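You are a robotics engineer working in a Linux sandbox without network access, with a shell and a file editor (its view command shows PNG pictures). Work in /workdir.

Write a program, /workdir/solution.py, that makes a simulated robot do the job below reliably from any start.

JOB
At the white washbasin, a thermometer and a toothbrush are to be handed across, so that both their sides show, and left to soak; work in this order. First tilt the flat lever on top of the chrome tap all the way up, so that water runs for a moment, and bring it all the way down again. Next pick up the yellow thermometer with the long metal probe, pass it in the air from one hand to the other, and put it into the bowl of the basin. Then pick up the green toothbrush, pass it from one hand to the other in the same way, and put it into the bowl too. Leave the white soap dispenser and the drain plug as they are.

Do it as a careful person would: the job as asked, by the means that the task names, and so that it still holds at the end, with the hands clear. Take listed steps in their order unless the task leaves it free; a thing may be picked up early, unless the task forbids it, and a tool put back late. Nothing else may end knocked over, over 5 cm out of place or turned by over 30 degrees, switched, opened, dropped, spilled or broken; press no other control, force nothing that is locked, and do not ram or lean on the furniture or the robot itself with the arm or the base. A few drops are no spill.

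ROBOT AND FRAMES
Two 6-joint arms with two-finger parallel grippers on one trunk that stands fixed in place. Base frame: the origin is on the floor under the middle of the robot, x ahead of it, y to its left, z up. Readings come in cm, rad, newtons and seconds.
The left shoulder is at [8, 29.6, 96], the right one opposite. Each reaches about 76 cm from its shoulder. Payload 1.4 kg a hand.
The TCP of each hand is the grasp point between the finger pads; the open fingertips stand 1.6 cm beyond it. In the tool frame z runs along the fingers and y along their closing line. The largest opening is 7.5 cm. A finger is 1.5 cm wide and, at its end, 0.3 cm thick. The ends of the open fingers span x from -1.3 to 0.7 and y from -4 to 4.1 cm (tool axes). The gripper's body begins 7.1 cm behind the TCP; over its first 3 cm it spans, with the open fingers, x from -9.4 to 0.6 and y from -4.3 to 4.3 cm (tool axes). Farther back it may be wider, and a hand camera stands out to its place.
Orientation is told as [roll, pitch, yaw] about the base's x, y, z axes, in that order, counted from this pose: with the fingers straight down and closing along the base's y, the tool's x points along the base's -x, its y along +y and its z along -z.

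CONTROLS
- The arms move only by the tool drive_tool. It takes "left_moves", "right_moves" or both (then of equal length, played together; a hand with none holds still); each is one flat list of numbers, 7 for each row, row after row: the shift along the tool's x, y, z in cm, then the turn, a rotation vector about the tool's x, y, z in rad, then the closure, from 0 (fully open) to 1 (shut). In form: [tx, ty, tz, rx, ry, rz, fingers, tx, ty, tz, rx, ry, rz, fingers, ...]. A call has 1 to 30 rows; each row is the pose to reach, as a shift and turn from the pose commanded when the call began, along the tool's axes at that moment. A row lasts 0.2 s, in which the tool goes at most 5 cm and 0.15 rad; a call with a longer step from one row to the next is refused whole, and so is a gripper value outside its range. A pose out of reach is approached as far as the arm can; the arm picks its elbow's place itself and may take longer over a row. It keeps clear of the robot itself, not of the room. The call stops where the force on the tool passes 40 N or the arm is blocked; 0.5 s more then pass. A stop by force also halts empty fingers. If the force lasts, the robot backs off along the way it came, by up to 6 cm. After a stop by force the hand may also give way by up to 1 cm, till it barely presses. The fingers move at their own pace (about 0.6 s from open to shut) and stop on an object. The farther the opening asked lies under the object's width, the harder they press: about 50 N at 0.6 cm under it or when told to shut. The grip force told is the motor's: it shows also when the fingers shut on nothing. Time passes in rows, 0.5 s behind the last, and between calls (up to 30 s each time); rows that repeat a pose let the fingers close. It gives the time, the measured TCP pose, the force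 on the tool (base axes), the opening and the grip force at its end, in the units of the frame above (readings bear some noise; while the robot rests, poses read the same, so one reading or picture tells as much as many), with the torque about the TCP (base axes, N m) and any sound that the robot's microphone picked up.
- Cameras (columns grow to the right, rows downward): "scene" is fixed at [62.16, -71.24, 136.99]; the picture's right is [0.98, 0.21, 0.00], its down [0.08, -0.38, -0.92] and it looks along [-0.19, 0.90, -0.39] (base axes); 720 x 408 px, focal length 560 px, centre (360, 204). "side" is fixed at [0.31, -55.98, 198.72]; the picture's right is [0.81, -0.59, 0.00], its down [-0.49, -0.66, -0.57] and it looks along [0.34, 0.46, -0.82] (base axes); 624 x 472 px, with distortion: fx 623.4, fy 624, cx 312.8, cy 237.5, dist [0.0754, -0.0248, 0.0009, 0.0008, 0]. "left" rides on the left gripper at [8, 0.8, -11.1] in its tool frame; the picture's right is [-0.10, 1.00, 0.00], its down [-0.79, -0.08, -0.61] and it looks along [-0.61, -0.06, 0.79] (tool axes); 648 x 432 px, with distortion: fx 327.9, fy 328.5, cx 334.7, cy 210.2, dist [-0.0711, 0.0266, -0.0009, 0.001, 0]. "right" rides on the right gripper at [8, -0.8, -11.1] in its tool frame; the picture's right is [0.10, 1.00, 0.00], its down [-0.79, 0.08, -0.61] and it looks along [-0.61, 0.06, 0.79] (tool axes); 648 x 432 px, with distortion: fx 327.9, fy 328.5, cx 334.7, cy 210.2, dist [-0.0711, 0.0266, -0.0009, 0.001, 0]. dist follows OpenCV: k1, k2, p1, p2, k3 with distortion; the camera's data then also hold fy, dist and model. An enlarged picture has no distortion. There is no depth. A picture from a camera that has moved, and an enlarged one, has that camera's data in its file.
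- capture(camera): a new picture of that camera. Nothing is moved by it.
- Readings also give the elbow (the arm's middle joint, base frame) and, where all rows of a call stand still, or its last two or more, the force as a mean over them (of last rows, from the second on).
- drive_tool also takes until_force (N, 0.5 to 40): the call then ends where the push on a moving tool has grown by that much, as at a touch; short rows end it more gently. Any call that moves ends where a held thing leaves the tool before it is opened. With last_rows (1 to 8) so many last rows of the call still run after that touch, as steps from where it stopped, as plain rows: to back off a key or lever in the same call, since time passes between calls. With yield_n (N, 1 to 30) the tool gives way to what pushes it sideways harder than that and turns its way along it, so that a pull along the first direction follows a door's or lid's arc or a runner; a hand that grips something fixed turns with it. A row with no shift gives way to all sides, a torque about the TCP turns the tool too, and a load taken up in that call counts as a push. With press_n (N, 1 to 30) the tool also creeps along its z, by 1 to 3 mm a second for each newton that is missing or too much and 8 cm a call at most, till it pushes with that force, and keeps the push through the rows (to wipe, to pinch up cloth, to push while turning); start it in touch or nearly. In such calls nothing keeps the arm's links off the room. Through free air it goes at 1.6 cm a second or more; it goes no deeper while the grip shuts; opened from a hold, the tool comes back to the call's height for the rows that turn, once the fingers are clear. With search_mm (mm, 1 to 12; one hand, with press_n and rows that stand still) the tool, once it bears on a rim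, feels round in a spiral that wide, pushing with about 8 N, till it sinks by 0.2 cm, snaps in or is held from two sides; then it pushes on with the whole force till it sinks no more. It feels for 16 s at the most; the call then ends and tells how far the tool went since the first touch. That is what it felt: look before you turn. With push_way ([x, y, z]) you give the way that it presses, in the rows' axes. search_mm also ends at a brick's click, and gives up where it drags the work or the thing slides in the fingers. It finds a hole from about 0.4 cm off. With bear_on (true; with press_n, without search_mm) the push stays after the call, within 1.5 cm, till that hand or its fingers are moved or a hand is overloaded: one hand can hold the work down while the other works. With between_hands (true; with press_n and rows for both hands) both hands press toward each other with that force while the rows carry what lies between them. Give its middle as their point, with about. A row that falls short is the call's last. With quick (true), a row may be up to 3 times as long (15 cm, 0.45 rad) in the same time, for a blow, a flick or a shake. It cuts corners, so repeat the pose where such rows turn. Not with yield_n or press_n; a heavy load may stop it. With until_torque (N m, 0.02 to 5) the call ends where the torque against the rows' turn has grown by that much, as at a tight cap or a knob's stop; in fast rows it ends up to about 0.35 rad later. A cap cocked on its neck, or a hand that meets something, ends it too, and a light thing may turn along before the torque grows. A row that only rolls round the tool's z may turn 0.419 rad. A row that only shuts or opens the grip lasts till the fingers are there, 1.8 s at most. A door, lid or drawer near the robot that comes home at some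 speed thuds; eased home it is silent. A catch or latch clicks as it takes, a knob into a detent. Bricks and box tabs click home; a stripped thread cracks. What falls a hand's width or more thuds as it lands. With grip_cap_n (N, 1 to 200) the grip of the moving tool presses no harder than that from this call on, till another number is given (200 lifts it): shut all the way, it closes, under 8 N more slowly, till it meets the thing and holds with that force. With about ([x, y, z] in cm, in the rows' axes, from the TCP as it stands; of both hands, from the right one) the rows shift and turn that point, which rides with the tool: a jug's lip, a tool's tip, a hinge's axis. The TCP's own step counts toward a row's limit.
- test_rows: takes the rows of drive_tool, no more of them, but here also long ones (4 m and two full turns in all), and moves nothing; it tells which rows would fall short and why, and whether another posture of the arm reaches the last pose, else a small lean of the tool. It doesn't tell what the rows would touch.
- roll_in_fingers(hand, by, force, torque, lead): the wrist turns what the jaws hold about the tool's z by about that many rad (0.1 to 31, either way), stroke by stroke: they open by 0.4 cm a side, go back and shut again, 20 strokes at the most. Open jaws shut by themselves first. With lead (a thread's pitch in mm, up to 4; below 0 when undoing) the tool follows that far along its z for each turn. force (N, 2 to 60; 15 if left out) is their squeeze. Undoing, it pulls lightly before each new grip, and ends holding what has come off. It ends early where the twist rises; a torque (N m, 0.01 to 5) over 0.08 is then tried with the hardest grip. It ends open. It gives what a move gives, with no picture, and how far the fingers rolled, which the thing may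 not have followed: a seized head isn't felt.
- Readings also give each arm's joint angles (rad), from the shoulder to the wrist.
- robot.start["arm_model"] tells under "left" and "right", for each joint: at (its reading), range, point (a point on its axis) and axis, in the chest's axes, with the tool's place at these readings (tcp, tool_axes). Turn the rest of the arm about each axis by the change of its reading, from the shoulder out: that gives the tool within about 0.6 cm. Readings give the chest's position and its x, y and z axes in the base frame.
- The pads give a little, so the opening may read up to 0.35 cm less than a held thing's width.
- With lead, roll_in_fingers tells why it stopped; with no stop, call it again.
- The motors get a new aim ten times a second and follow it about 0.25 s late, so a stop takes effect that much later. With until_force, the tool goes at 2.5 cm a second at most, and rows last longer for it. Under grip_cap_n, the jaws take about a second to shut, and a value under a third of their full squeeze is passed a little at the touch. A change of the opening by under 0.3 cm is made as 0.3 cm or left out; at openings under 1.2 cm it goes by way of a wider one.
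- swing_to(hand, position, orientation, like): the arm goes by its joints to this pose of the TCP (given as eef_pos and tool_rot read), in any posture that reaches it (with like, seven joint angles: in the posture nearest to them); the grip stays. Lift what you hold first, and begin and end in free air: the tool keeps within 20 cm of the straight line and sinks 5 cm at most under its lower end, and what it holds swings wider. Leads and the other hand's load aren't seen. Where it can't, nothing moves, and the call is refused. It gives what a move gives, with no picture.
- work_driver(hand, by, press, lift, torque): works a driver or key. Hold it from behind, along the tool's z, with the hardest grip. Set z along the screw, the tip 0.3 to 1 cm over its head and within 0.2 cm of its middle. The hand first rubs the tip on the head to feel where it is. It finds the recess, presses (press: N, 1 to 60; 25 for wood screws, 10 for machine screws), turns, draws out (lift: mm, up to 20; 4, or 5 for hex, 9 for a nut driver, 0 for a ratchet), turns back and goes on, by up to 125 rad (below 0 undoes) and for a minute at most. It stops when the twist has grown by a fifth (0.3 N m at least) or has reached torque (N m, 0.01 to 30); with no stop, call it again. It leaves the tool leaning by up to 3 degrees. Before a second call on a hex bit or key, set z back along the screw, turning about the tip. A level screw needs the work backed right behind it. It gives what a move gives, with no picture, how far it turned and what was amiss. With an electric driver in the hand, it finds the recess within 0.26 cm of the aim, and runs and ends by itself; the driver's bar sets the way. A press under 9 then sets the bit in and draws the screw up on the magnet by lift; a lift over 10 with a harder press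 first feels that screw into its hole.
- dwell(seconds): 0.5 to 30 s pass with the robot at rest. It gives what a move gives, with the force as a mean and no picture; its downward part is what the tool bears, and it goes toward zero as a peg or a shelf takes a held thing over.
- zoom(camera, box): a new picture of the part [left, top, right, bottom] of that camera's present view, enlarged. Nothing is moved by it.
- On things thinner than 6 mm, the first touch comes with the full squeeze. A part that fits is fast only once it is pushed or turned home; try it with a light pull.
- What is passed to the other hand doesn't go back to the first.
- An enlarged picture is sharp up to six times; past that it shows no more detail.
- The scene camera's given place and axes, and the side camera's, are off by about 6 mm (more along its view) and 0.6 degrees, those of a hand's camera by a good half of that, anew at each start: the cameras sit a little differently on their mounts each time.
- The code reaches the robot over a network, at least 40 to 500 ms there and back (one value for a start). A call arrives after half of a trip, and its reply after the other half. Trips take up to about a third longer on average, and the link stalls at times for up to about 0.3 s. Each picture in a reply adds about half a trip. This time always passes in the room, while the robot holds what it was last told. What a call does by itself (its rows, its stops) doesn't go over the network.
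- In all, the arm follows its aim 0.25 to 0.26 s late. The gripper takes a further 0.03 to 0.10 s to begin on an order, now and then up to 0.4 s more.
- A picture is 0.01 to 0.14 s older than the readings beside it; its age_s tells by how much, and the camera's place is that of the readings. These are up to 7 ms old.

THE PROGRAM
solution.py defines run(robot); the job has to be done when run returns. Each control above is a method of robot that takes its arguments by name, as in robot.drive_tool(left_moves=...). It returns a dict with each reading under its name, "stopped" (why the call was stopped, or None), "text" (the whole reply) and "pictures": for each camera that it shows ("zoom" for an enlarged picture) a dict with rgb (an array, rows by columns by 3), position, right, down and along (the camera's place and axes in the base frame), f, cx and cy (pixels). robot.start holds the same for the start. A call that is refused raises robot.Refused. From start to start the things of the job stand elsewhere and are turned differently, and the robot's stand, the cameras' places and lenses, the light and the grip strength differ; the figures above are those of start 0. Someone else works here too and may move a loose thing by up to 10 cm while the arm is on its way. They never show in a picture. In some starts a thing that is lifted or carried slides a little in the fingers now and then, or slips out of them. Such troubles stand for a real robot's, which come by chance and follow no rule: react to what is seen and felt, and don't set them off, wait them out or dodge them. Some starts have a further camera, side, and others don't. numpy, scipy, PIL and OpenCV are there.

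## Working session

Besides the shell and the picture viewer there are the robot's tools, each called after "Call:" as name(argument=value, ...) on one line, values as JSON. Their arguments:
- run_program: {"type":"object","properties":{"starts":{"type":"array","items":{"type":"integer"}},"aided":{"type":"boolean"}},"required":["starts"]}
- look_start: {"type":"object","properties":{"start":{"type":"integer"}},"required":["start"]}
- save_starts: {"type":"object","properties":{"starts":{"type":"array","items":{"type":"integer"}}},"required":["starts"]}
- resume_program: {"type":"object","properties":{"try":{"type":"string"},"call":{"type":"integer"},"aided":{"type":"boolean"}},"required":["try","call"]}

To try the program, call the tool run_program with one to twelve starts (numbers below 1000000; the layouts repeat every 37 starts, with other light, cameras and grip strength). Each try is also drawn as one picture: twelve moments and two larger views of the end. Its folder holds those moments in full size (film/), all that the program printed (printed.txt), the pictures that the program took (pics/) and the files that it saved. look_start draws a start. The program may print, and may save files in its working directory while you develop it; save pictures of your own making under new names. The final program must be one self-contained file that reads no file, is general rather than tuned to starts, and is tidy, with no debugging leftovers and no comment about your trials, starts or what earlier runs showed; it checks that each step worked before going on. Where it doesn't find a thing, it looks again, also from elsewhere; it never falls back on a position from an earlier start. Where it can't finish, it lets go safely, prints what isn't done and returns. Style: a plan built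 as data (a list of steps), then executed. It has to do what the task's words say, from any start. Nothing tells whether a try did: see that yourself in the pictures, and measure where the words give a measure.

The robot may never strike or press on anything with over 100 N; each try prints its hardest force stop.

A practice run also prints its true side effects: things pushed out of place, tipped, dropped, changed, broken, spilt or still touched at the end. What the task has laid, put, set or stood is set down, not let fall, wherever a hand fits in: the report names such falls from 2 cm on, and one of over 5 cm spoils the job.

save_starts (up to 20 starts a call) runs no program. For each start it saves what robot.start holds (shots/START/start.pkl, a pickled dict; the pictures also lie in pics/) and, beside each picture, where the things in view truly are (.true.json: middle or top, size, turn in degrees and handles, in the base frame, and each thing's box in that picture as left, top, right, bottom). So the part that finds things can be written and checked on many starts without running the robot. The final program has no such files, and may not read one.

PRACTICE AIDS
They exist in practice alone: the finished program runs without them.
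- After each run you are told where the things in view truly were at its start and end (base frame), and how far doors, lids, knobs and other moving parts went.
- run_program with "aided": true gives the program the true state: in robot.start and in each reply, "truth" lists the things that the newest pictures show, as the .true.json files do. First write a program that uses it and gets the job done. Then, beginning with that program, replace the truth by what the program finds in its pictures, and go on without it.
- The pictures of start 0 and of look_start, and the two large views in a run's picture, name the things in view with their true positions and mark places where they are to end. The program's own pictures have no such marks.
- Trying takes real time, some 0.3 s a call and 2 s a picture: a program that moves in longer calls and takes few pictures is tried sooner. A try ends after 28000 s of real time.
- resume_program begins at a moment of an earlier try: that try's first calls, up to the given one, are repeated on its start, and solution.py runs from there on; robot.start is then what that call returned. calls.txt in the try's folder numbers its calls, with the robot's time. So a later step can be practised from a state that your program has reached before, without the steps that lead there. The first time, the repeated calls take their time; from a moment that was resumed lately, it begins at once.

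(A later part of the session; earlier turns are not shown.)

```bash
cd /workdir && cat src/i_pick.py src/j_pass.py src/k_run.py
```

```text
# ---------------------------------------------------------------- picking up

def grasp(offset, depth, lean, sign=1, roll=0, turn=0):
    """A tool pose in a thing's frame: from above, with the camera towards its +x or -x end and leaning that way.

    The handle's axis passes between the fingers at this offset from its middle, and at this depth beyond the TCP.
    """
    axes = rot(turn * DEG * Z) @ rot(roll * DEG * X) @ axes_from(-Z, sign * X) @ rot(-lean * DEG * Y)
    return pose(offset * X - depth * axes[:, 2], axes)


def landed(tool, balls):
    """The tool's pose, raised or lowered till these balls (in its frame) just touch the basin."""
    balls = carry_balls(tool, balls)
    return shifted(tool, np.max(surface_height(balls[:, :3]) + balls[:, 3] - balls[:, 2]) * Z)


def crowding(hand, tool, opening, others):
    """A cost for how close the gripper is to the room, the basin and other things, with its fingertips down."""
    balls = gripper_balls(opening, hand.side)
    upper, balls = balls[:, 2] < -2, carry_balls(tool, balls)
    gaps = [(room_distance(balls[:, :3]) - balls[:, 3]).min(), (basin_distance(balls[upper, :3]) - balls[upper, 3]).min()]
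    return lack([*gaps, ball_gap(balls, others)], [0.9, 1.2, 1.0]) + 10 * (min(gaps) < 0.05)


def shallowness(thing, tool, opening):
    """0 where both fingertips come down to the thing's underside, 1 where one only just reaches its top."""
    corners = [[[x, y * opening / 2, FINGER_TIP] for x in (-FINGER_EDGE, FINGER_EDGE)] for y in (-1, 1)]
    return max(0, 0.5 + carry(inv(thing.pose) @ tool, corners)[..., 2].min(1).max() / (2 * thing.half[2]))


def arm_cost(hand, tools, others):
    """A cost for the arm's postures at these tool poses, one after the other; inf if it can't take one of them."""
    cost, q = 0.0, None
    for tool in tools:
        q = hand.solve(tool, q)
        gaps = [0] if q is None else hand.cell.room(hand.links(q), others)
        if min(gaps) < 0.5:
            return np.inf
        cost += (hand.awkwardness(q) + lack(gaps, 3.0)) / len(tools)
    return cost


def cheapest(options, further_cost, most=150):
    """Of options (cost, ...), the one whose cost and further cost are least together. None if none will do."""
    best, least = None, 10.0
    for option in sorted(options, key=lambda each: each[0])[:most]:
        if option[0] >= least:
            break
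        total = option[0] + further_cost(*option[1:])
        if total < least:
            best, least = option[1:], total
    return best


def plan_pick(cell, thing, hand):
    """The grasp (in the thing's frame) and the opening with which this hand best picks the thing up, or None."""
    lying, others, options = cell.lying(but=thing), cell.obstacles(hand, but=thing), []
    shares = (-0.45, 0.45) if thing.taker is None else (-0.4, 0.1, 0.45)
    rolls = (0, 6, -6, 11, -11, 14, -14, 17, -17, 21, -21)
    for share, lean, sign, roll, turn, play in itertools.product(shares, (10, 22, 33, 42), (1, -1), rolls, (-9, 0, 9), (2.2, 1.6, 1.2)):
        opening = round(2 * thing.half[1] + play, 1)
        tool = landed(thing.pose @ grasp(share * thing.half[0], 1.1, lean, sign, roll, turn), gripper_balls(opening, hand.side))
        cost = (roll / 25) ** 2 + (turn / 9) ** 2 / play + ((lean - 27) / 30) ** 2 + 0.4 * (2.2 - play) ** 2 + 0.15 * (share * sign < 0)
        options.append((cost + 2.5 * shallowness(thing, tool, opening) ** 2 + 3 * crowding(hand, tool, opening, lying), tool, opening))
    best = cheapest(options, lambda tool, _: arm_cost(hand, [backed(tool, by) for by in (-1.5, 6)], others), 400)
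    return None if best is None else (inv(thing.pose) @ best[0], best[1])


def close_in(hand, thing, grip, opening):
    """Bring the open fingers close over the thing, while watching it. Tells whether it still lies as planned."""
    planned = thing.pose
    if not hand.travel(backed(planned @ grip, 6), opening, margin=1.5):
        return False
    for distance in (3.0, None):
        if thing not in survey(hand):
            thing.pose = None
            return False
        shift, turn = apart(thing.pose, planned)
        if shift > 1.5 or turn > 10 * DEG:
            return False
        if distance is not None and not hand.settle(backed(thing.pose @ grip, distance), within=0.15):
            return False
    return True


def lift(hand):
    """Raise the held thing off the basin, the way that has most room."""
    others, balls = hand.cell.obstacles(hand), hand.balls()

    def cost(by):
        return sum(lack(hand.cell.room(balls + [*share * by, 0], others), 2.5) for share in (0.3, 0.6, 1)) + 0.02 * np.linalg.norm(by)

    ways = np.array(list(itertools.product((-2, -1, 0), (-2, -1, 0, 1, 2), (3.5,))))
    hand.slide(shifted(hand.tool(), min(ways, key=cost)), step=0.7, opening=0, push=NO_PUSH)


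def pinch(hand, thing, **options):
    """Close the fingers on the thing's handle, and tell whether they hold it. If not, open them again.

    On a wide handle they are told to stop early, so that one finger alone can't shove it far.
    """
    before, width = hand.opening, 2 * thing.half[1]
    hand.set_opening(width - 0.7 if width > 2 else 0, **options)
    if -0.4 < hand.width - width < 0.7:
        return True
    hand.set_opening(before, push=NO_PUSH)
    return False


def take_up(hand, thing, grip):
    """Go down round the thing, shut the fingers and lift. Tells whether they hold it."""
    tool = landed(thing.pose @ grip, gripper_balls(round(hand.width, 1), hand.side))
    hand.slide(backed(tool, -0.3), step=0.6)
    hand.drive([hand.q], push=-2.5 * Z, rest=2)
    if hand.tool()[2, 3] < tool[2, 3] + 0.8 and pinch(hand, thing, push=-2.5 * Z):
        hand.hold(thing, thing.pose)
        lift(hand)
        return True
    hand.slide(backed(tool, 6), push=NO_PUSH)
    return False


def check_grip(hand):
    """See how the thing now sits in the fingers; it may have slid along them or swung between them. Gives the view."""
    thing, view = hand.load, hand.look()
    for swung, slid in ((0, 0), (0, -2), (0, 2), (-25, 0), (25, 0), (0, -4), (0, 4)):
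        fit = thing.fit(hand.tool() @ pose(axes=rot(swung * DEG * Y)) @ thing.grip @ pose(slid * X), Thing.IN_HAND, [view])
        if fit is not None and fit[1] > 0.6:
            thing.grip = inv(hand.tool()) @ fit[0]
            break
    return view


def in_bowl(thing):
    return thing.pose is not None and thing.balls(thing.pose)[:, 2].max() < DECK - 2


def pick_up(cell, name):
    """Take the thing in a hand. One that fell into the bowl after it was passed stays there if its taker can't get at it."""
    thing = cell.things[name]
    for _ in range(6):
        if thing.pose is None:
            look_for(cell, thing)
        soaking = thing.taker is not None and in_bowl(thing)
        hands = [cell.left, cell.right] if thing.taker is None else [thing.taker] + [cell.other(thing.taker)] * (not soaking)
        for hand in hands:
            stand_by(cell.other(hand))
            plan = plan_pick(cell, thing, hand)
            if plan is not None:
                break
        else:
            if soaking:
                return
            thing.pose = None
            raise Setback(f"no hand can get at the {name}")
        if close_in(hand, thing, *plan) and take_up(hand, thing, plan[0]):
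            check_grip(hand)
            return
    raise Setback(f"the {name} couldn't be picked up")


# ---------------------------------------------------------------- passing across

OPPOSITE = pose(axes=rot(np.pi * X))


def seat(thing):
    """A frame of the held thing, in the tool's: along the handle towards the camera, and with its z towards the hand."""
    along = thing.grip[:3, 0] * np.sign(thing.grip[0, 0])
    return pose(thing.grip[:3, 3], axes_from(np.cross(Y, along), along))


def second_grasp(thing, lean):
    """Where the other hand takes the held thing, from the opposite side: its tool's pose in the holder's tool frame."""
    def cost(tool):
        return lack(finger_gap(np.eye(4), tool), 2.2) + 0.05 * (np.linalg.norm(tool[:3, 3] - thing.grip[:3, 3]) / thing.half[0]) ** 2

    offsets = np.linspace(-1, 1, 21) * (thing.half[0] - 1.7)
    return min((seat(thing) @ OPPOSITE @ grasp(offset, 0.3, lean) for offset in offsets), key=cost)


def reach_cost(taker, tool):
    return arm_cost(taker, [backed(tool, by) for by in (-2.5, 0, 8)], taker.cell.lying())


def plan_pass(cell, thing):
    """The giver's tool pose over the bowl, or None. Both cameras are on the robot's side."""
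    giver, taker, lying = thing.holder, cell.other(thing.holder), cell.lying()
    grasps, options = {lean: second_grasp(thing, lean) for lean in (18, 28)}, []
    held = np.r_[gripper_balls(6.0, giver.side), thing.balls(thing.grip)]
    for x, y, z, heading, roll in itertools.product((-21, -24), (2, 6), (92, 95), (120, 135, 150, 165), (-20, 0, 20)):
        axes = rot(heading * DEG * Z) @ rot(roll * DEG * X) @ axes_from(-giver.side * Y, X)
        tool = pose([x, y, z], axes) @ inv(seat(thing))
        for lean, second in grasps.items():
            both = carry_balls(tool, np.r_[held, carry_balls(second, gripper_balls(FULL_OPENING, taker.side))])
            cost = 3 * lack(cell.room(both, lying), 3.5) + 0.05 * (z - 92) + 0.02 * np.hypot(x + 21, y - 2) + (roll / 60) ** 2
            options.append((cost + 0.1 * (lean < 20), tool, tool @ second))
    best = cheapest(options, lambda tool, second: arm_cost(giver, [tool], lying) + reach_cost(taker, second))
    return None if best is None else best[0]


def reach_across(giver, taker):
    """Bring the taker's open fingers round the held thing. Gives the thing's pose as the taker sees it, or None."""
    thing, views = giver.load, []
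    frame = giver.tool() @ thing.grip
    lean = min((12, 18, 23, 28, 33), key=lambda each: ((each - 26) / 25) ** 2 + reach_cost(taker, giver.tool() @ second_grasp(thing, each)))
    for distance in (7.0, 3.5, 0.0):
        giver.feel_load()
        goal = backed(frame @ inv(thing.grip) @ second_grasp(thing, lean), distance)
        if not (taker.settle(goal, within=0.25, step=1.0) if views else taker.travel(goal, FULL_OPENING - 1.5)):
            return None
        views.append(taker.look(at_basin=not views))
        fit = thing.fit(giver.tool() @ thing.grip, Thing.OFFERED, views)
        frame = frame if fit is None else fit[0]
    return frame


def pass_across(cell, name):
    thing = cell.things[name]
    if thing.holder in (None, thing.taker):
        return
    giver, taker = thing.holder, cell.other(thing.holder)
    for _ in range(4):
        offer = plan_pass(cell, thing)
        if offer is None or not giver.travel(offer, step=2.0):
            stand_by(taker)
            check_grip(giver)
            continue
        check_grip(giver)
        frame = reach_across(giver, taker)
        if frame is not None and pinch(taker, thing):
            taker.hold(giver.release(), frame)
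            thing.taker = taker
            giver.set_opening(taker.width + 2.5)
            giver.slide(backed(giver.tool(), 7), step=1.0, push=NO_PUSH)
            taker.set_opening(0, push=NO_PUSH)
            return
        if apart(taker.tool(), giver.tool())[0] < 12:
            taker.slide(backed(taker.tool(), 6), push=NO_PUSH)
    raise Setback(f"the {name} couldn't be passed across")


# ---------------------------------------------------------------- laying in the bowl

def touching_down(hand, tool):
    """The tool's pose, raised or lowered till the held thing or the opened fingers are just over the basin."""
    thing = hand.load
    fingers = gripper_balls(round(hand.width + 1.2, 1), hand.side)
    return landed(tool, np.r_[fingers, thing.balls(thing.grip), carry_balls(thing.grip, thing.spared)])


def lowered(hand, rest):
    """The tool's pose when the held thing is as near to this resting pose as the fingers let it come, and its fall from there."""
    sign = np.sign(hand.load.grip[0, 0])
    tool = pose(rest[:3, 3], axes_from(rest[:3, 2], sign * rest[:3, 0])) @ inv(seat(hand.load))
    down = touching_down(hand, tool)
    return down, down[2, 3] - tool[2, 3]


def plan_lay(cell, hand):
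    """Where in the bowl the held thing is best laid, or None."""
    thing, lying, others, options = hand.load, cell.lying(), cell.obstacles(hand), []
    for x, y, heading in itertools.product(np.arange(-28, -11, 1.5), np.arange(-12, 15, 2), np.arange(0, 360, 15)):
        way = rot(heading * DEG * Z) @ X
        rest = thing.resting(np.array([x, y, 0]) - thing.tail[0] / 2 * way, way)
        balls = thing.balls(rest)
        gaps = (room_distance(balls[:, :3]) - balls[:, 3]).min(), ball_gap(balls, lying)
        height = balls[:, 2].max() - (DECK - BOWL_DEPTH)
        if min(gaps) > 0.8 and height < 4.5:
            tool, fall = lowered(hand, rest)
            hollow = rest[2, 3] - surface_height(rest[:3, 3]) - thing.half[2]
            cost = 2 * lack(gaps, 2.5) + (height / 4) ** 2 + 0.3 * fall + 0.5 * hollow + (np.hypot(*[x, y] - BOWL_MIDDLE) / 12) ** 2
            options.append((cost + 3 * crowding(hand, tool, round(hand.width + 1.5, 1), lying), rest, tool))
    best = cheapest(options, lambda _, tool: arm_cost(hand, [tool, shifted(tool, 5 * Z)], others), 300)
    return None if best is None else best[0]


def let_go(hand, rest):
    """Open the fingers, and take the hand away from the thing, which is to come to this pose."""
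    hand.release().pose = rest
    hand.set_opening(hand.width + 1.5)
    hand.slide(shifted(backed(hand.tool(), 5), 2 * Z), step=1.0, push=NO_PUSH)


def lay_in_bowl(cell, name):
    thing = cell.things[name]
    hand = thing.holder
    if hand is None:
        return
    stand_by(cell.other(hand))
    for _ in range(4):
        check_grip(hand)
        rest = plan_lay(cell, hand)
        if rest is None or not hand.travel(shifted(lowered(hand, rest)[0], 4 * Z), step=2.0):
            continue
        survey(hand, check_grip(hand))
        if ball_gap(thing.balls(rest), cell.lying()) < 0.2:
            continue
        tool = lowered(hand, rest)[0]
        hand.settle(shifted(tool, 2 * Z), within=0.3)
        hand.slide(tool, step=0.4)
        if hand.tool()[2, 3] > tool[2, 3] + 1.0:
            hand.slide(shifted(tool, 5 * Z), push=NO_PUSH)
            continue
        let_go(hand, rest)
        if thing not in survey(hand):
            thing.pose = None
            look_for(cell, thing)
        if in_bowl(thing):
            return
        break
    raise Setback(f"the {name} didn't come to lie in the bowl")


def set_down(cell, name):
    """Lower a thing that is still held onto the basin, with no regard to how it will lie, and let it go."""
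    hand = cell.things[name].holder
    if hand is not None:
        hand.travel(leaning([-24, 5, DECK], 0, -90 if hand is cell.left else 0))
        hand.slide(touching_down(hand, hand.tool()), step=0.5)
        let_go(hand, None)


# ---------------------------------------------------------------- the job

def look_over(cell):
    """Let the left hand find its bearings, and both hands see the things."""
    for hand, lookout in ((cell.right, 0), (cell.left, 0), (cell.left, 1)):
        if hand.travel(LOOKOUTS[hand.name][lookout], FULL_OPENING):
            survey(hand)


def stand_back(cell):
    if not all([stand_by(cell.left), stand_by(cell.right)]):
        raise Setback("the hands didn't come clear")


Step = collections.namedtuple("Step", "part action arguments", defaults=[()])
TRIES = 5  # for each part of the job; after a setback that part is begun again

PLAN = [
    Step("finding the basin", find_basin),
    Step("running the tap", fork_lever),
    Step("running the tap", swing_lever, ["up"]),
    Step("running the tap", let_run, [1.0]),
    Step("running the tap", swing_lever, ["down"]),
    Step("running the tap", leave_lever),
    Step("looking for the things", look_over),
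    *(Step(f"handing the {name} across into the bowl", action, [name])
      for name in ("thermometer", "toothbrush") for action in (pick_up, pass_across, lay_in_bowl)),
    Step("taking the hands away", stand_back),
]


def make_safe(cell):
    """Leave the tap shut, what is held laid down and the hands clear, as far as each of these can be done."""
    at_lever = apart(cell.right.tool(), fork_pose(cell.lever))[0] < 3
    actions = [(swing_lever, "down"), (leave_lever,)] * bool(at_lever)
    actions += [(action, name) for name in cell.things for action in (lay_in_bowl, set_down)]
    for action, *arguments in actions + [(stand_back,)] * cell.bearings.found:
        with contextlib.suppress(Setback, cell.robot.Refused):
            action(cell, *arguments)


def run(robot):
    cell, parts, setbacks, index = Cell(robot), [step.part for step in PLAN], collections.Counter(), 0
    while index < len(PLAN):
        step = PLAN[index]
        try:
            step.action(cell, *step.arguments)
            index += 1
        except (Setback, robot.Refused, np.linalg.LinAlgError) as trouble:
            make_safe(cell)
            setbacks[step.part] += 1
            index = parts.index(step.part)
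            if setbacks[step.part] == TRIES:
                print(f"Not done: {', '.join(dict.fromkeys(parts[index:]))} ({trouble}).")
                return
```

```bash
cd /workdir && cat src/d_view.py devtail.py t28.py t26.py pv.py
```

```text
# ---------------------------------------------------------------- pictures

class View:
    """A hand camera's picture without its distortion. Its `camera` is the pose that points are given against."""

    def __init__(self, picture):
        self.focal = np.array([picture["f"], picture.get("fy", picture["f"])])
        self.centre = np.array([picture["cx"], picture["cy"]])
        matrix = np.r_[np.c_[np.diag(self.focal), self.centre], [Z]]
        self.rgb = cv2.undistort(np.ascontiguousarray(picture["rgb"], np.uint8), matrix, np.array(picture.get("dist", np.zeros(5))))
        self.light = np.log(self.rgb.mean(2, dtype=np.float32) + 8)
        self.camera = pose(picture["position"], axes_from(picture["along"], picture["right"]))
        self.hidden, self.patches = np.zeros(self.light.shape, bool), {}

    def tints(self):
        """Hue, saturation and value, with the picture's pale parts taken as white."""
        colours = blur(self.rgb.astype(np.float32), 1.0)
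        plain = colours[~self.hidden]
        plain = plain[np.ptp(plain, axis=1) < 0.2 * plain.max(1)]
        colours /= np.median(plain, axis=0) if len(plain) > 1000 else colours.mean() + 1
        return cv2.split(cv2.cvtColor(colours, cv2.COLOR_RGB2HSV))

    def edges(self):
        """For each pixel, how plainly it lies on an edge, times the cosine and sine of twice that edge's angle."""
        sharp = blur(self.light, 1.0) - blur(self.light, 4.0)
        slope = (cv2.Sobel(sharp, cv2.CV_32F, 1, 0) + 1j * cv2.Sobel(sharp, cv2.CV_32F, 0, 1)) / 8
        floor = max(0.006, 2 * np.median(np.abs(slope[~self.hidden])))
        return np.where(self.hidden, 0, slope ** 2 / (np.abs(slope) ** 2 + floor ** 2))

    def pixels(self, points, camera=None):
        local = carry(inv(self.camera if camera is None else camera), points)
        return self.centre + self.focal * local[..., :2] / np.maximum(local[..., 2:], 0.5)

    def rays(self, pixels):
        """Unit vectors in the camera's own axes."""
        flat = (np.asarray(pixels, float) - self.centre) / self.focal
        rays = np.concatenate([flat, np.ones_like(flat[..., :1])], -1)
        return rays / np.linalg.norm(rays, axis=-1, keepdims=True)

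    def on_level(self, pixels, height):
        rays = self.rays(pixels) @ self.camera[:3, :3].T
        return self.camera[:3, 3] + rays * (height - self.camera[2, 3]) / np.minimum(rays[..., 2:], -0.02)

    def shows(self, pixels, border=3):
        size = np.array(self.light.shape[::-1])
        inside = ((pixels >= border) & (pixels < size - border)).all(-1)
        return inside & (sample(self.hidden, pixels, 0) == 0)

    def hide_hulls(self, hulls, camera, margin):
        mask = np.zeros(self.light.shape, np.uint8)
        for points in hulls:
            cv2.fillConvexPoly(mask, cv2.convexHull(np.clip(self.pixels(points, camera), -4000, 4000).round().astype(np.int32)), 1)
        self.hidden |= cv2.dilate(mask, cv2.getStructuringElement(cv2.MORPH_ELLIPSE, (2 * margin + 1,) * 2)) > 0


def sample(image, pixels, order=1):
    pixels = np.asarray(pixels, float)
    return ndimage.map_coordinates(image, [pixels[..., 1], pixels[..., 0]], order=order, mode="nearest")


def blur(image, sigma):
    return cv2.GaussianBlur(image, (0, 0), sigma)


def dark_lines(view):
    """Thin, straight, dark lines on a plain ground: the pixels along each, in their order."""
    smooth = blur(view.light, 1.6)
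    xx, yy, xy = (cv2.Sobel(smooth, cv2.CV_32F, *order) / 4 for order in ((2, 0), (0, 2), (1, 1)))
    curve = (xx + yy) / 2 + np.hypot((xx - yy) / 2, xy)
    rows, columns = np.nonzero((curve > 0.006) & ~view.hidden)
    points = np.c_[columns, rows].astype(float)
    angle = np.arctan2(2 * xy[rows, columns], (xx - yy)[rows, columns]) / 2
    normals = np.c_[np.cos(angle), np.sin(angle)]
    before, middle, after = (sample(curve, points + k * normals) for k in (-1, 0, 1))
    sides = np.array([sample(smooth, points + k * normals) for k in (-9, -6, 6, 9)])
    depth = sides.min(0) - smooth[rows, columns]
    keep = (middle >= before) & (middle > after) & (depth > 0.04) & (np.ptp(sides, axis=0) < np.maximum(0.16, depth))
    points += normals * ((before - after) / (2 * (before - 2 * middle + after) - 1e-9))[:, None]
    points, normals, lines = points[keep], normals[keep], []

    def members(point, normal, width):
        """Indices of the points that lie in unbroken runs along a line."""
        on = np.flatnonzero((np.abs((points - point) @ normal) < width) & (np.abs(normals @ normal) > 0.95))
        along = points[on] @ [normal[1], -normal[0]]
        runs = np.r_[0, np.cumsum(np.diff(np.sort(along)) > 6)][:len(on)]
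        return on[np.argsort(along)][np.bincount(runs)[runs] >= 9]

    while len(points) > 25 and len(lines) < 14:
        on = max((members(points[i], normals[i], 2.0) for i in range(0, len(points), 1 + len(points) // 100)), key=len)
        if len(on) < 15:
            break
        used = on
        for width in (4.0, 3.0, 2.0, 1.5):
            if len(on) >= 15:
                *way, x, y = cv2.fitLine(points[on].astype(np.float32), cv2.DIST_HUBER, 0, 0.01, 0.01).ravel()
                on = members([x, y], np.array([-way[1], way[0]]), width)
        if len(on) >= 25:
            lines.append([x, y] + np.outer((points[on] - [x, y]) @ way, way))
        points, normals = (np.delete(each, np.r_[used, on], axis=0) for each in (points, normals))
    return lines


def match_outline(field, pixels, ways):
    """For each shift of an outline (pixels from its middle, and its direction at each), how well edges follow it."""
    half = int(np.abs(pixels).max()) + 2
    kernel = np.zeros((2 * half + 1,) * 2, complex)
    turn = (ways[:, 1] - 1j * ways[:, 0]) ** 2
    low = np.floor(pixels).astype(int)
    for corner in itertools.product((0, 1), repeat=2):
        weight = np.prod(1 - np.abs(pixels - low - corner), axis=1)
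        np.add.at(kernel, tuple((low + corner + half).T[::-1]), weight * turn)
    kernel /= np.abs(turn).sum()
    return sum(cv2.filter2D(part(field).astype(np.float32), -1, part(kernel).astype(np.float32), borderType=cv2.BORDER_CONSTANT)
               for part in (np.real, np.imag))


def peaks(score, count, least):
    """The highest peaks of a map: (pixel, height) for each."""
    rows, columns = np.nonzero(((score == cv2.dilate(score, np.ones((9, 9)))) & (score > least))[1:-1, 1:-1])
    found = []
    for row, column in sorted(zip(rows + 1, columns + 1), key=lambda at: -score[at])[:count]:
        lines = score[row, column - 1:column + 2], score[row - 1:row + 2, column]
        offset = [(a - c) / (2 * (a - 2 * b + c) - 1e-9) for a, b, c in lines]
        found.append((np.add([column, row], offset), score[row, column]))
    return found


def fingertips(view, expected, inner):
    """The pixels of both fingertips, sought near where they are expected; None unless both stand clear."""
    smooth, tips = blur(view.light, 0.8), []
    for tip, within in zip(expected, inner):
        left, top = np.round(tip).astype(int) - 26
        patch = smooth[max(top, 0):top + 70, max(left, 0):left + 53]
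        if patch.shape != (70, 53):
            return None
        dark, pale = np.median(sample(smooth, within)), np.median(patch[:8])
        labels = ndimage.label(patch < np.log((np.exp(dark) + np.exp(pale)) / 2))[0]
        rows, columns = np.nonzero(labels == np.bincount(labels[-1], minlength=2)[1:].argmax() + 1)
        if pale - dark < 0.35 or len(rows) < 100 or rows.min() < 4:
            return None
        apex = rows < rows.min() + 4
        if np.ptp(columns[apex]) > 14 or (rows < rows.min() + 20).sum() > 400:
            return None
        tips.append([left + columns[apex].mean(), top + rows.min()])
    return np.array(tips)


# ======== development only
import pickle, time, traceback
np.set_printoptions(precision=2, suppress=True, linewidth=200)
LOG = []; TRUTH = {}; VIEWS = []; OUT = open('dbg.txt', 'w'); NAMES = {'thermometer': 'bath thermometer', 'toothbrush': 'toothbrush'}
def dbg(*a): print(*a, file=OUT, flush=True)
def wrap(owner, name):
    def deco(f):
        old = owner[name] if isinstance(owner, dict) else getattr(owner, name)
        new = lambda *a, **k: f(old, *a, **k)
        new.__name__ = name
        if isinstance(owner, dict): owner[name] = new
        else: setattr(owner, name, new)
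    return deco
G = globals()
@wrap(Cell, 'call')
def _(old, self, control, **arguments):
    reply = old(self, control, **arguments); G['CELL'] = self
    for t in reply.get('truth') or []: TRUTH[t['name']] = t
    self.now = reply.get('time', getattr(self, 'now', 0)); self.calls = getattr(self, 'calls', 0) + 1
    LOG.append((control, arguments, {k: v for k, v in reply.items() if k != 'pictures'}, self.bearings.state.copy(), None))
    extra = [l[:200] for l in reply['text'].split('\n') if l and not l.startswith(('left_', 'right_', 'chest', 'time:', 'truth')) and 'joints allow' not in l and 'stops so far' not in l]
    if extra and control not in ('capture', 'zoom'): dbg('   !', self.calls, reply.get('stopped'), extra)
    return reply
@wrap(G, 'match_landmarks')
def _(old, view, *a):
    r = old(view, *a); view.pairs, view.merit = r[2:]; return r
@wrap(Hand, 'look')
def _(old, self, *a, **k):
    before = self.tool(); v = old(self, *a, **k); d = untwist(inv(before) @ self.tool())
    dbg('  look', self.cell.calls, self.name, ''.join(str(LANDMARKS.index(m)) for m, _, _ in getattr(v, 'pairs', [])), round(getattr(v, 'merit', 0)), 'at', self.tool()[:3, 3], 'step', d[:3], (d[3:] / DEG).round(1))
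    VIEWS.append(dict(call=self.cell.calls, hand=self.name, camera=v.camera, tool=self.tool(), width=self.width, mount=self.errors()[3], truth=dict(TRUTH), basin=self.errors()[0],
                      things={n: (t.pose, t.holder and t.holder.tool() @ t.grip) for n, t in self.cell.things.items()}))
    return v
def off(thing, frame):
    t = TRUTH.get(NAMES[thing.name])
    if not t or 'basin tap collar' not in TRUTH or 'washbasin' not in TRUTH: return ''
    B = inv(pose([*TRUTH['basin tap collar']['centre'][:2], 0], rot(TRUTH['washbasin']['yaw'] * DEG * Z)))
    mid = carry(frame, thing.tail[0] / 2 * X); a = B[:3, :3] @ rot(t['yaw'] * DEG * Z) @ X
    return f"err {mid - carry(B, t['centre'])} yaw {np.degrees(np.arctan2(np.cross(a, frame[:3, 0])[2], a @ frame[:3, 0])):.0f} tilt {t['tilt']}"
def tell(f): return f"{f[:3, 3].round(1)} x{f[:3, 0]} z{f[:3, 2]}"
@wrap(Thing, 'spot')
def _(old, self, view):
    r = old(self, view)
    if r: dbg('    spot', self.name, self.pose[:3, 3].round(1), round(np.arctan2(self.pose[1, 0], self.pose[0, 0]) / DEG), f'v{self.tail_votes:.1f}', off(self, self.pose))
    return r
@wrap(Thing, 'fit')
def _(old, self, guess, slack, views):
    r = old(self, guess, slack, views)
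    if slack is Thing.IN_HAND or slack is Thing.OFFERED:
        d = None if r is None else untwist(inv(guess) @ r[0])
        dbg('    fit', 'hand' if slack is Thing.IN_HAND else 'offer', None if r is None else f'{r[1]:.2f} {d[:3]} {(d[3:] / DEG).round()} {off(self, r[0])}')
        VIEWS[-1]['fit'] = (self.name, guess, r and r[0])
    return r
@wrap(Hand, 'travel')
def _(old, self, goal, *a, **k):
    r = old(self, goal, *a, **k)
    if not r: dbg('  travel FAILED', self.name, tell(goal), self.solve(goal) is not None)
    return r
@wrap(Hand, 'set_opening')
def _(old, self, opening, **k):
    before = self.tool(); r = old(self, opening, **k); dbg('  grip', self.cell.calls, self.name, round(opening, 1), '->', self.width, self.squeeze, 'at', self.tool()[:3, 3], 'moved', self.tool()[:3, 3] - before[:3, 3], 'F', bforce(self)); return r
@wrap(G, 'lever_angle')
def _(old, hand, way):
    r = old(hand, way); dbg('  lever', round(r / DEG, 1), bforce(hand)); return r
for _n in ('plan_pick', 'plan_pass', 'plan_lay'):
    @wrap(G, _n)
    def _(old, cell, *a, _n=_n):
        t0 = time.process_time(); r = old(cell, *a)
        dbg('  ' + _n, f'{time.process_time() - t0:.1f}s', None if r is None else tell(r) if _n != 'plan_pick' else (tell(r[0]), r[1])); return r
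for _n in ('close_in', 'take_up'):
    @wrap(G, _n)
    def _(old, hand, *a, _n=_n):
        r = old(hand, *a); dbg('  ' + _n, hand.name, r); return r
def _logged(step):
    def f(cell, *a):
        dbg('STEP', step.__name__, *a, 'call', getattr(cell, 'calls', 0), 't', getattr(cell, 'now', 0))
        try: return step(cell, *a)
        except Exception as e: dbg('  RAISED', repr(e), '' if isinstance(e, Setback) else traceback.format_exc()); raise
    return f
PLAN[:] = [s._replace(action=_logged(s.action)) for s in PLAN]; make_safe = _logged(make_safe)
def save(): pickle.dump((LOG, VIEWS), open('dev.pkl', 'wb'))
def bforce(h): return (h.force @ h.errors()[0][:3, :3]).round(1)
@wrap(G, 'run')
def _(old, robot):
    try: old(robot)
    finally: save(); dbg('END', CELL.calls, CELL.now)
"""t28.py RUN HAND CALL: clearance along the commanded rows of one call"""
from dev import *
import sys
run=sys.argv[1]; h=sys.argv[2]; want=int(sys.argv[3]); s=int(run.split('start')[1])
LOG,V=pickle.load(open(run+'/dev.pkl','rb')); st=pickle.load(open(f'shots/{s%37}/start.pkl','rb')); cmd=toolpose(st,h)
ch=Chain(st['arm_model'][h],pose(st['chest position'],np.array(st['chest axes']).T)); first=3 if h=='left' else 18; th=the_things(); side=1 if h=='left' else -1
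q=np.array(st[h+'_joint angles'])[Chain.USED]
for i,(c,arg,r,state,_) in enumerate(LOG):
    if h+'_moves' in arg:
        rows=np.reshape(arg[h+'_moves'],(-1,7))
        if i+1==want:
            v=[d for d in V if d['call']<want][-1]; Bp=Bearings.basin(state); own=state[first:first+15]
            lying=np.concatenate([th[n].balls(p) for n,(p,_) in v['things'].items() if p is not None])
            for row in rows:
                q=ch.inverse(cmd@twist(row[:6]),q,0,0); T=inv(Bp)@ch.forward(q+own[:6])@twist(own[6:12])
                g=carry_balls(T,gripper_balls(round(7.5*(1-row[6]),1),side)); l=carry_balls(inv(Bp),ch.balls(q+own[:6]))
                d=np.linalg.norm(g[:,None,:3]-lying[None,:,:3],axis=-1)-g[:,None,3]-lying[None,:,3]; k=np.unravel_index(d.argmin(),d.shape)[0]
                print(T[:3,3],'z',T[:3,2],'hand',Cell.room(g,lying),'links',Cell.room(l,lying),gripper_balls(round(7.5*(1-row[6]),1),side)[k])
        cmd=cmd@twist(rows[-1,:6]); q=np.array(r[h+'_joint angles'])[Chain.USED]
        if r['stopped']: cmd=toolpose(r,h)
from dev import *
import sys
run=sys.argv[1]; h=sys.argv[2]; a,b=int(sys.argv[3]),int(sys.argv[4]); s=int(run.split('start')[1])
LOG,V=pickle.load(open(run+'/dev.pkl','rb')); st=pickle.load(open(f'shots/{s%37}/start.pkl','rb')); cmd=toolpose(st,h)
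ch=Chain(st['arm_model'][h],pose(st['chest position'],np.array(st['chest axes']).T)); first=3 if h=='left' else 18
for i,(c,arg,r,state,_) in enumerate(LOG):
    if h+'_moves' in arg:
        cmd=cmd@twist(np.array(arg[h+'_moves'][-7:-1])); m=toolpose(r,h); q=np.array(r[h+'_joint angles'])[Chain.USED]
        Bp=Bearings.basin(state); B=Bp[:3,:3]; own=state[first:first+15]; T=inv(Bp)@ch.forward(q+own[:6])@twist(own[6:12]); w=r[h+'_grip_width']
        tips=carry(T,[[0,-w/2,1.6],[0,w/2,1.6]])
        if a<=i+1<=b: print(i+1,r['time'],len(arg[h+'_moves'])//7,'T',T[:3,3],'tips',tips[0],tips[1],'w',w,'cmd-m',(cmd[:3,3]-m[:3,3])@B,'F',(np.array(r[h+'_contact_force'])@B).round(1),r['stopped'] or '')
        if r['stopped']: cmd=m
"""pv.py RUN call... : pictures with the fitted things drawn in -> v/a.png"""
from dev import *
import sys
run=sys.argv[1]; want=[int(a) for a in sys.argv[2:]]; ims=[]; L=[]; th=the_things()
def draw(im,v,t,f,col):
    a,b,c=t.half
    for z in (-c,c): poly(im,v.pixels(carry(f,[[-a,-b,z],[a,-b,z],[a,b,z],[-a,b,z]])),col,True)
    poly(im,v.pixels(carry(f,[[a,0,0],[a+t.tail[0],0,0]])),col)
for v in devviews(run):
    if v.d['call'] not in want: continue
    im=show(v)
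    for n,t in th.items():
        for o in t.outlines(v):
            for p in o[::4]: dot(im,p,(0,0,255),.4)
    if v.d.get('fit'):
        n,g,f=v.d['fit']; draw(im,v,th[n],g if f is None else f,(255,0,255) if f is None else (255,128,0))
    else:
        for n,(p,h) in v.d['things'].items():
            if p is not None: draw(im,v,th[n],p,(255,255,0))
    ims.append(im); L.append(f"{v.d['call']} {v.d['hand']}")
montage(ims,3 if len(ims)>4 else 2,'v/a.png',.85 if len(ims)>4 else 1,L)
```

```bash
cd /workdir && cat runs/012_start64/dbg.txt | cut -c1-220 | head -110; python3 t26.py runs/012_start64 left 28 40
```

```text
STEP find_basin call 0 t 0
  look 3 right 12345 42 at [-33.23   2.69 106.02] step [ 0.05  2.55 -0.43] [-0.5 -0.9 -0.1]
    spot thermometer [ 3.4 22.7 86.4] -95 v0.8 err [0.25 0.13 0.15] yaw -1 tilt 2
    spot toothbrush [-3.   9.4 86.2] 97 v0.2 err [ 0.56 -0.01 -0.38] yaw -1 tilt 0
STEP fork_lever call 3 t 5.0
  look 5 right 123567 55 at [-14.57   0.27 102.47] step [-0.22  0.38 -0.2 ] [-0.3  0.3 -0.3]
STEP swing_lever up call 7 t 16.1
  lever -4.4 [-7.8  3.3 -0.8]
  lever 18.4 [-7.2  1.6 -6.3]
  lever 30.4 [-7.3  2.  -3.8]
  lever 30.6 [-7.2  1.9 -5.1]
STEP let_run 1.0 call 11 t 23.5
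STEP swing_lever down call 12 t 25.1
  lever 36.6 [-3.   0.2  0.5]
  lever 8.6 [ 7.  -1.6  3. ]
  lever -2.2 [-0.2  0.4  6.7]
  lever -2.6 [ 0.2 -0.5  6.9]
STEP leave_lever call 16 t 32.4
STEP look_over call 17 t 34.4
  grip 19 right 7.5 -> 7.5 0.0 at [-33.12   0.01 106.1 ] moved [0.   0.01 0.  ] F [ 0.8 -1.   1. ]
  look 20 right 123456 61 at [-33.05   0.08 106.06] step [-0.04  0.07  0.08] [-0.3  0.  -0.1]
    spot thermometer [ 3.4 22.8 86.3] -95 v1.7 err [0.22 0.22 0.14] yaw -1 tilt 2
    spot toothbrush [-2.9  9.5 86.2] 97 v0.3 err [ 0.59 -0.   -0.41] yaw -1 tilt 0
  look 22 left 0235 34 at [-8.93 35.08 95.72] step [0.11 0.13 0.09] [-0.4  0.4 -2.7]
    spot thermometer [ 3.  22.4 86.4] -95 v1.9 err [-0.1  -0.23  0.05] yaw -1 tilt 2
    spot toothbrush [-3.3  8.2 86.3] 97 v0.3 err [ 0.25 -1.24 -0.27] yaw -1 tilt 0
  look 24 left 023 34 at [-4.17 21.96 97.97] step [ 0.1  -0.12 -0.09] [0.3 0.4 0.1]
    spot thermometer [ 3.  22.4 86.4] -94 v2.0 err [-0.03 -0.19  0.05] yaw 0 tilt 2
    spot toothbrush [-3.5  8.8 86.3] 98 v1.1 err [ 0.02 -0.69 -0.32] yaw -0 tilt 0
STEP pick_up thermometer call 24 t 50.6
  plan_pick 1.6s ('[ 1.6 -0.4  1.6] x[-0.93 -0.04 -0.36] z[ 0.33  0.33 -0.89]', np.float64(3.8))
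  look 26 left 023 31 at [ 0.65 23.21 93.18] step [ 0.08 -0.17 -0.06] [ 0.1 -0.3  0.3]
    spot thermometer [ 3.  22.7 86.4] -94 v2.2 err [-0.02  0.11  0.11] yaw -0 tilt 2
  look 30 left 023 30 at [ 1.54 22.36 90.51] step [-0.09  0.14  0.11] [-0.   0.2 -0.2]
    spot thermometer [ 2.9 22.6 86.4] -94 v2.4 err [-0.12 -0.03  0.12] yaw -0 tilt 2
  close_in left True
  grip 33 left 1.9 -> 2.66 52.1 at [ 2.72 20.74 87.83] moved [ 0.02 -0.    0.08] F [ 1.1 -1.8  5.4]
  take_up left True
  look 35 left 023 31 at [ 0.72 21.   90.5 ] step [0.06 0.01 0.09] [-0.  -0.1  0.1]
    fit hand 1.00 [-0.11  0.07 -0.13] [-10.   3.  -3.] err [-0.13  0.01  0.19] yaw -0 tilt 4
STEP pass_across thermometer call 35 t 69.5
  plan_pass 0.8s [-18.5   5.7  92. ] x[-0.92  0.39  0.05] z[-0.39 -0.92 -0.02]
   ! 36 stopped in row 6 (left hand): the held thing left the tool; the commanded pose is now the measured one ['stopped in row 6 (left hand): the held thing left the tool; the commanded pose is now the measured one']
  RAISED Setback('the thermometer slipped out of the fingers') 
STEP make_safe call 36 t 78.9
  grip 38 left 7.5 -> 7.5 0.1 at [-9.09 35.05 95.98] moved [0. 0. 0.] F [ 0.4 -0.1 -0.9]
STEP pick_up thermometer call 38 t 83.8
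  look 40 right 123456 63 at [-33.    -0.04 105.85] step [-0.    0.    0.01] [-0.  -0.1 -0. ]
    spot thermometer [-1.6 19.7 86.3] -67 v0.7 err [ 0.48  0.19 -0.1 ] yaw 1 tilt 1
  plan_pick 1.0s ('[ 1.2 -0.   1.1] x[-0.74 -0.   -0.67] z[ 0.67 -0.   -0.74]', np.float64(3.8))
  look 42 left 023 30 at [-2.51 22.33 91.99] step [-0.24 -0.08 -0.07] [ 0.4  0.3 -0.1]
    spot thermometer [-2.  19.2 86.4] -68 v1.5 err [-0.03 -0.31 -0.  ] yaw -0 tilt 1
  look 44 left 023 23 at [-2.11 19.86 89.68] step [-0.    0.16  0.18] [-0.2  0.1 -0. ]
    spot thermometer [-2.  19.1 86.4] -68 v2.2 err [-0.02 -0.44  0.01] yaw -0 tilt 1
    spot toothbrush [-19.3   1.7  76. ] 115 v0.2 err [-1.01  0.92 -0.23] yaw -4 tilt 88
  close_in left True
  grip 47 left 1.9 -> 2.53 52.1 at [-1.69 17.69 87.17] moved [-0.2  -0.05 -0.02] F [-0.5  4.2  3.9]
  take_up left True
  look 49 left 023 28 at [-1.82 18.   89.87] step [0.1  0.07 0.02] [0.  0.1 0.2]
    fit hand 1.00 [-0.35  0.04 -0.08] [-2.  0. -1.] err [ 0.01 -0.17  0.04] yaw -0 tilt 2
STEP pass_across thermometer call 49 t 102.0
  plan_pass 0.4s [-22.2   1.4  95. ] x[-1.    0.05  0.01] z[-0.05 -1.   -0.01]
  look 51 left 467 28 at [-22.01   1.47  94.28] step [-0.05  0.23 -0.04] [-0.7 -0.1 -0.2]
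    fit hand 1.00 [-0.25 -0.01  0.04] [-0.  1.  0.] err [-0.17  0.11  0.08] yaw -0 tilt 89
  look 53 right 01267 41 at [-32.6    2.67  93.95] step [0.47 0.05 0.26] [0.  0.3 0.1]
    fit offer 1.00 [-0.77  0.01 -0.6 ] [ 0. -3. -0.] err [-0.93  0.41  0.21] yaw 3 tilt 89
  look 55 right  0 at [-30.36   2.84  94.52] step [-0.    0.    0.02] [0. 0. 0.]
    fit offer 0.94 [-0.86 -0.01 -0.56] [-0. -3. -0.] err [-1.13  0.47  0.23] yaw 2 tilt 89
  look 57 right  0 at [-27.3    4.21  94.42] step [ 0.   -0.    0.01] [0. 0. 0.]
    fit offer 0.87 [ 0.28 -0.11  0.33] [-0. -0. -0.] err [0.17 0.14 0.31] yaw -0 tilt 89
  grip 58 right 1.9 -> 2.49 51.8 at [-27.28   4.2   94.37] moved [ 0.02 -0.02 -0.05] F [-1.4  1.1 -0.6]
  grip 59 left 5.0 -> 5.02 0.0 at [-22.08   1.42  94.26] moved [0. 0. 0.] F [-0.4  2.8  1.2]
  grip 61 right 0 -> 2.49 51.1 at [-27.23   4.26  93.96] moved [ 0.05  0.06 -0.31] F [-0.6  0.4  1.5]
STEP lay_in_bowl thermometer call 61 t 133.0
  grip 63 left 7.5 -> 7.5 0.1 at [-8.88 34.99 96.06] moved [0.03 0.01 0.  ] F [ 0.7 -2.7 -0.6]
  look 64 right 01267 52 at [-27.27   4.08  93.88] step [-0.16 -0.07 -0.09] [ 0.2 -0.  -0.1]
    fit hand 1.00 [-0.2   0.02 -0.01] [ 0. -0.  0.] err [-0.03  0.11  0.11] yaw 0 tilt 89
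  plan_lay 4.5s [-24.8   2.9  76.6] x[ 0.26 -0.97 -0.02] z[ 0.01 -0.02  1.  ]
  look 67 right 12 14 at [-26.01   6.51  82.43] step [-0.17 -0.2   0.12] [0.1 0.4 0.2]
    fit hand 1.00 [-0.05  0.   -0.03] [ 0. -0.  0.] err [-0.04  0.1   0.2 ] yaw -1 tilt 178
    spot toothbrush [-17.6   0.3  76.5] 118 v0.4 err [ 0.52 -0.59 -0.02] yaw -1 tilt 88
  grip 70 right 4.0 -> 3.97 0.1 at [-25.64   6.4   78.8 ] moved [ 0.05 -0.06  0.  ] F [ 0.6 -0.5  1.4]
  look 72 right 12 13 at [-26.34   8.57  84.93] step [-0.14 -0.02 -0.03] [0.6 0.2 0.1]
    spot thermometer [-24.4   2.   77.1] -75 v2.6 err [ 0.4  -0.5   0.18] yaw -1 tilt 175
    spot toothbrush [-17.5   0.3  76.5] 118 v0.6 err [ 0.63 -0.52  0.1 ] yaw -1 tilt 88
STEP pick_up toothbrush call 72 t 163.1
  grip 74 right 7.5 -> 7.49 0.1 at [-32.96  -0.   105.96] moved [ 0.04 -0.08  0.14] F [ 3.1 -3.1  2.7]
  plan_pick 1.1s ('[3.5 0.  0.7] x[ 0.74 -0.   -0.67] z[-0.67 -0.   -0.74]', np.float64(3.2))
  look 76 left 12 14 at [-20.92   6.74  81.85] step [-0.2  -0.11  0.02] [0.1 0.  0. ]
    spot thermometer [-24.7   1.8  77.2] -74 v3.0 err [ 0.14 -0.66  0.29] yaw -0 tilt 175
  close_in left False
  look 78 right 12346 46 at [-33.27   0.17 106.  ] step [ 0.06  0.04 -0.22] [-0.6 -0.5 -0. ]
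  grip 80 left 7.5 -> 7.49 0.1 at [-9.05 35.2  95.94] moved [-0.09  0.08 -0.02] F [ 0.1 -1.8 -0.8]
  look 81 left 0235 41 at [-9.15 35.19 95.85] step [ 0.02 -0.11  0.07] [-0.2 -0.1 -0.3]
    spot toothbrush [-19.7   4.1  76.5] -65 v0.1 err [ 0.96 -1.75 -0.1 ] yaw 176 tilt 88
  plan_pick 6.0s ('[-3.4 -0.1  0.9] x[-0.84  0.06 -0.54] z[ 0.54  0.09 -0.83]', np.float64(3.2))
  look 83 left 2 7 at [-22.87   9.46  82.73] step [-0.   -0.    0.01] [ 0.  0. -0.]
    spot thermometer [-25.    1.8  77. ] -74 v3.2 err [-0.12 -0.67  0.03] yaw 0 tilt 175
  close_in left False
  look 85 right 12346 51 at [-33.04  -0.02 106.17] step [ 0.05 -0.08 -0.08] [ 0. -0. -0.]
  grip 87 left 7.5 -> 7.47 0.1 at [-9.07 35.25 95.87] moved [-0.05  0.09 -0.02] F [ 0.8 -1.1 -1. ]
  look 88 left 0235 43 at [-9.13 35.26 96.  ] step [-0.03 -0.05 -0.13] [-0.  -0.2  0.1]
    spot toothbrush [-20.    4.4  76.4] -61 v0.2 err [ 0.75 -1.42 -0.06] yaw 180 tilt 88
  plan_pick 4.0s ('[-3.2  0.2  1.5] x[-0.93 -0.07 -0.37] z[ 0.37 -0.18 -0.91]', np.float64(2.6))
  look 90 left  0 at [-21.07  10.04  83.26] step [-0.   -0.    0.01] [ 0.  0. -0.]
    spot thermometer [-25.1   1.7  77.2] -74 v3.7 err [-0.2  -0.84  0.31] yaw -0 tilt 175
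  close_in left False
  look 92 right 12346 48 at [-32.71  -0.02 106.05] step [-0.15 -0.01 -0.02] [0.1 0.  0.1]
  grip 94 left 7.5 -> 7.47 0.0 at [-9.08 35.23 95.96] moved [-0.05  0.21 -0.03] F [-0.1 -1.8  0.6]
  look 95 left 0235 42 at [-9.13 35.19 95.92] step [-0.02 -0.05  0.04] [ 0.  0. -0.]
28 60.2 2 T [ 1.73 22.35 90.39] tips [ 0.39 21.63 88.43] [ 4.02 21.94 89.51] w 3.8 cmd-m [-0.01  0.07 -0.02] F [ 0.8 -2.3  1.2] 
29 61.2 2 T [ 1.38 22.48 90.56] tips [ 0.02 21.79 88.61] [ 3.66 22.08 89.66] w 3.8 cmd-m [ 0.06 -0.34  0.92] F [-0.6  0.4 -1.7] 
31 64.8 7 T [ 2.74 20.72 88.12] tips [ 1.41 19.96 86.16] [ 5.03 20.3  87.26] w 3.8 cmd-m [ 0.26 -0.15 -0.23] F [-2.9  3.9 -0.4] 
32 66.1 4 T [ 2.7  20.75 87.78] tips [ 1.36 20.   85.84] [ 4.99 20.32 86.91] w 3.8 cmd-m [-0.18  0.5  -1.32] F [-1.1  2.3  2.6] 
33 67.5 4 T [ 2.72 20.74 87.86] tips [ 1.92 20.05 86.07] [ 4.46 20.27 86.82] w 2.66 cmd-m [-0.24  0.52 -1.64] F [ 1.1 -1.8  5.4] 
34 69.5 7 T [ 0.69 20.98 90.63] tips [-0.08 20.31 88.86] [ 2.37 20.52 89.56] w 2.56 cmd-m [-0.   -0.32  1.49] F [ 1.2  0.2 -3. ] 
36 78.9 30 T [-7.   16.79 91.76] tips [-6.64 16.1  90.36] [-6.64 16.1  90.36] w 0.0 cmd-m [-10.7  -11.54  -2.42] F [ 1.6 -1.1  0.2] stopped in row 6 (left hand): the held thing left the tool; the commanded pose is now the measured one
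37 81.6 10 T [-9.09 35.06 96.01] tips [-8.96 34.57 94.49] [-8.96 34.57 94.49] w 0.0 cmd-m [0.   0.28 0.12] F [ 1.1 -4.4  2.1] 
38 83.8 4 T [-9.09 35.06 96.01] tips [-12.7   34.57  94.18] [-5.23 34.57 94.81] w 7.5 cmd-m [-0.01  0.29  0.13] F [ 0.4 -0.1 -0.9] 
```

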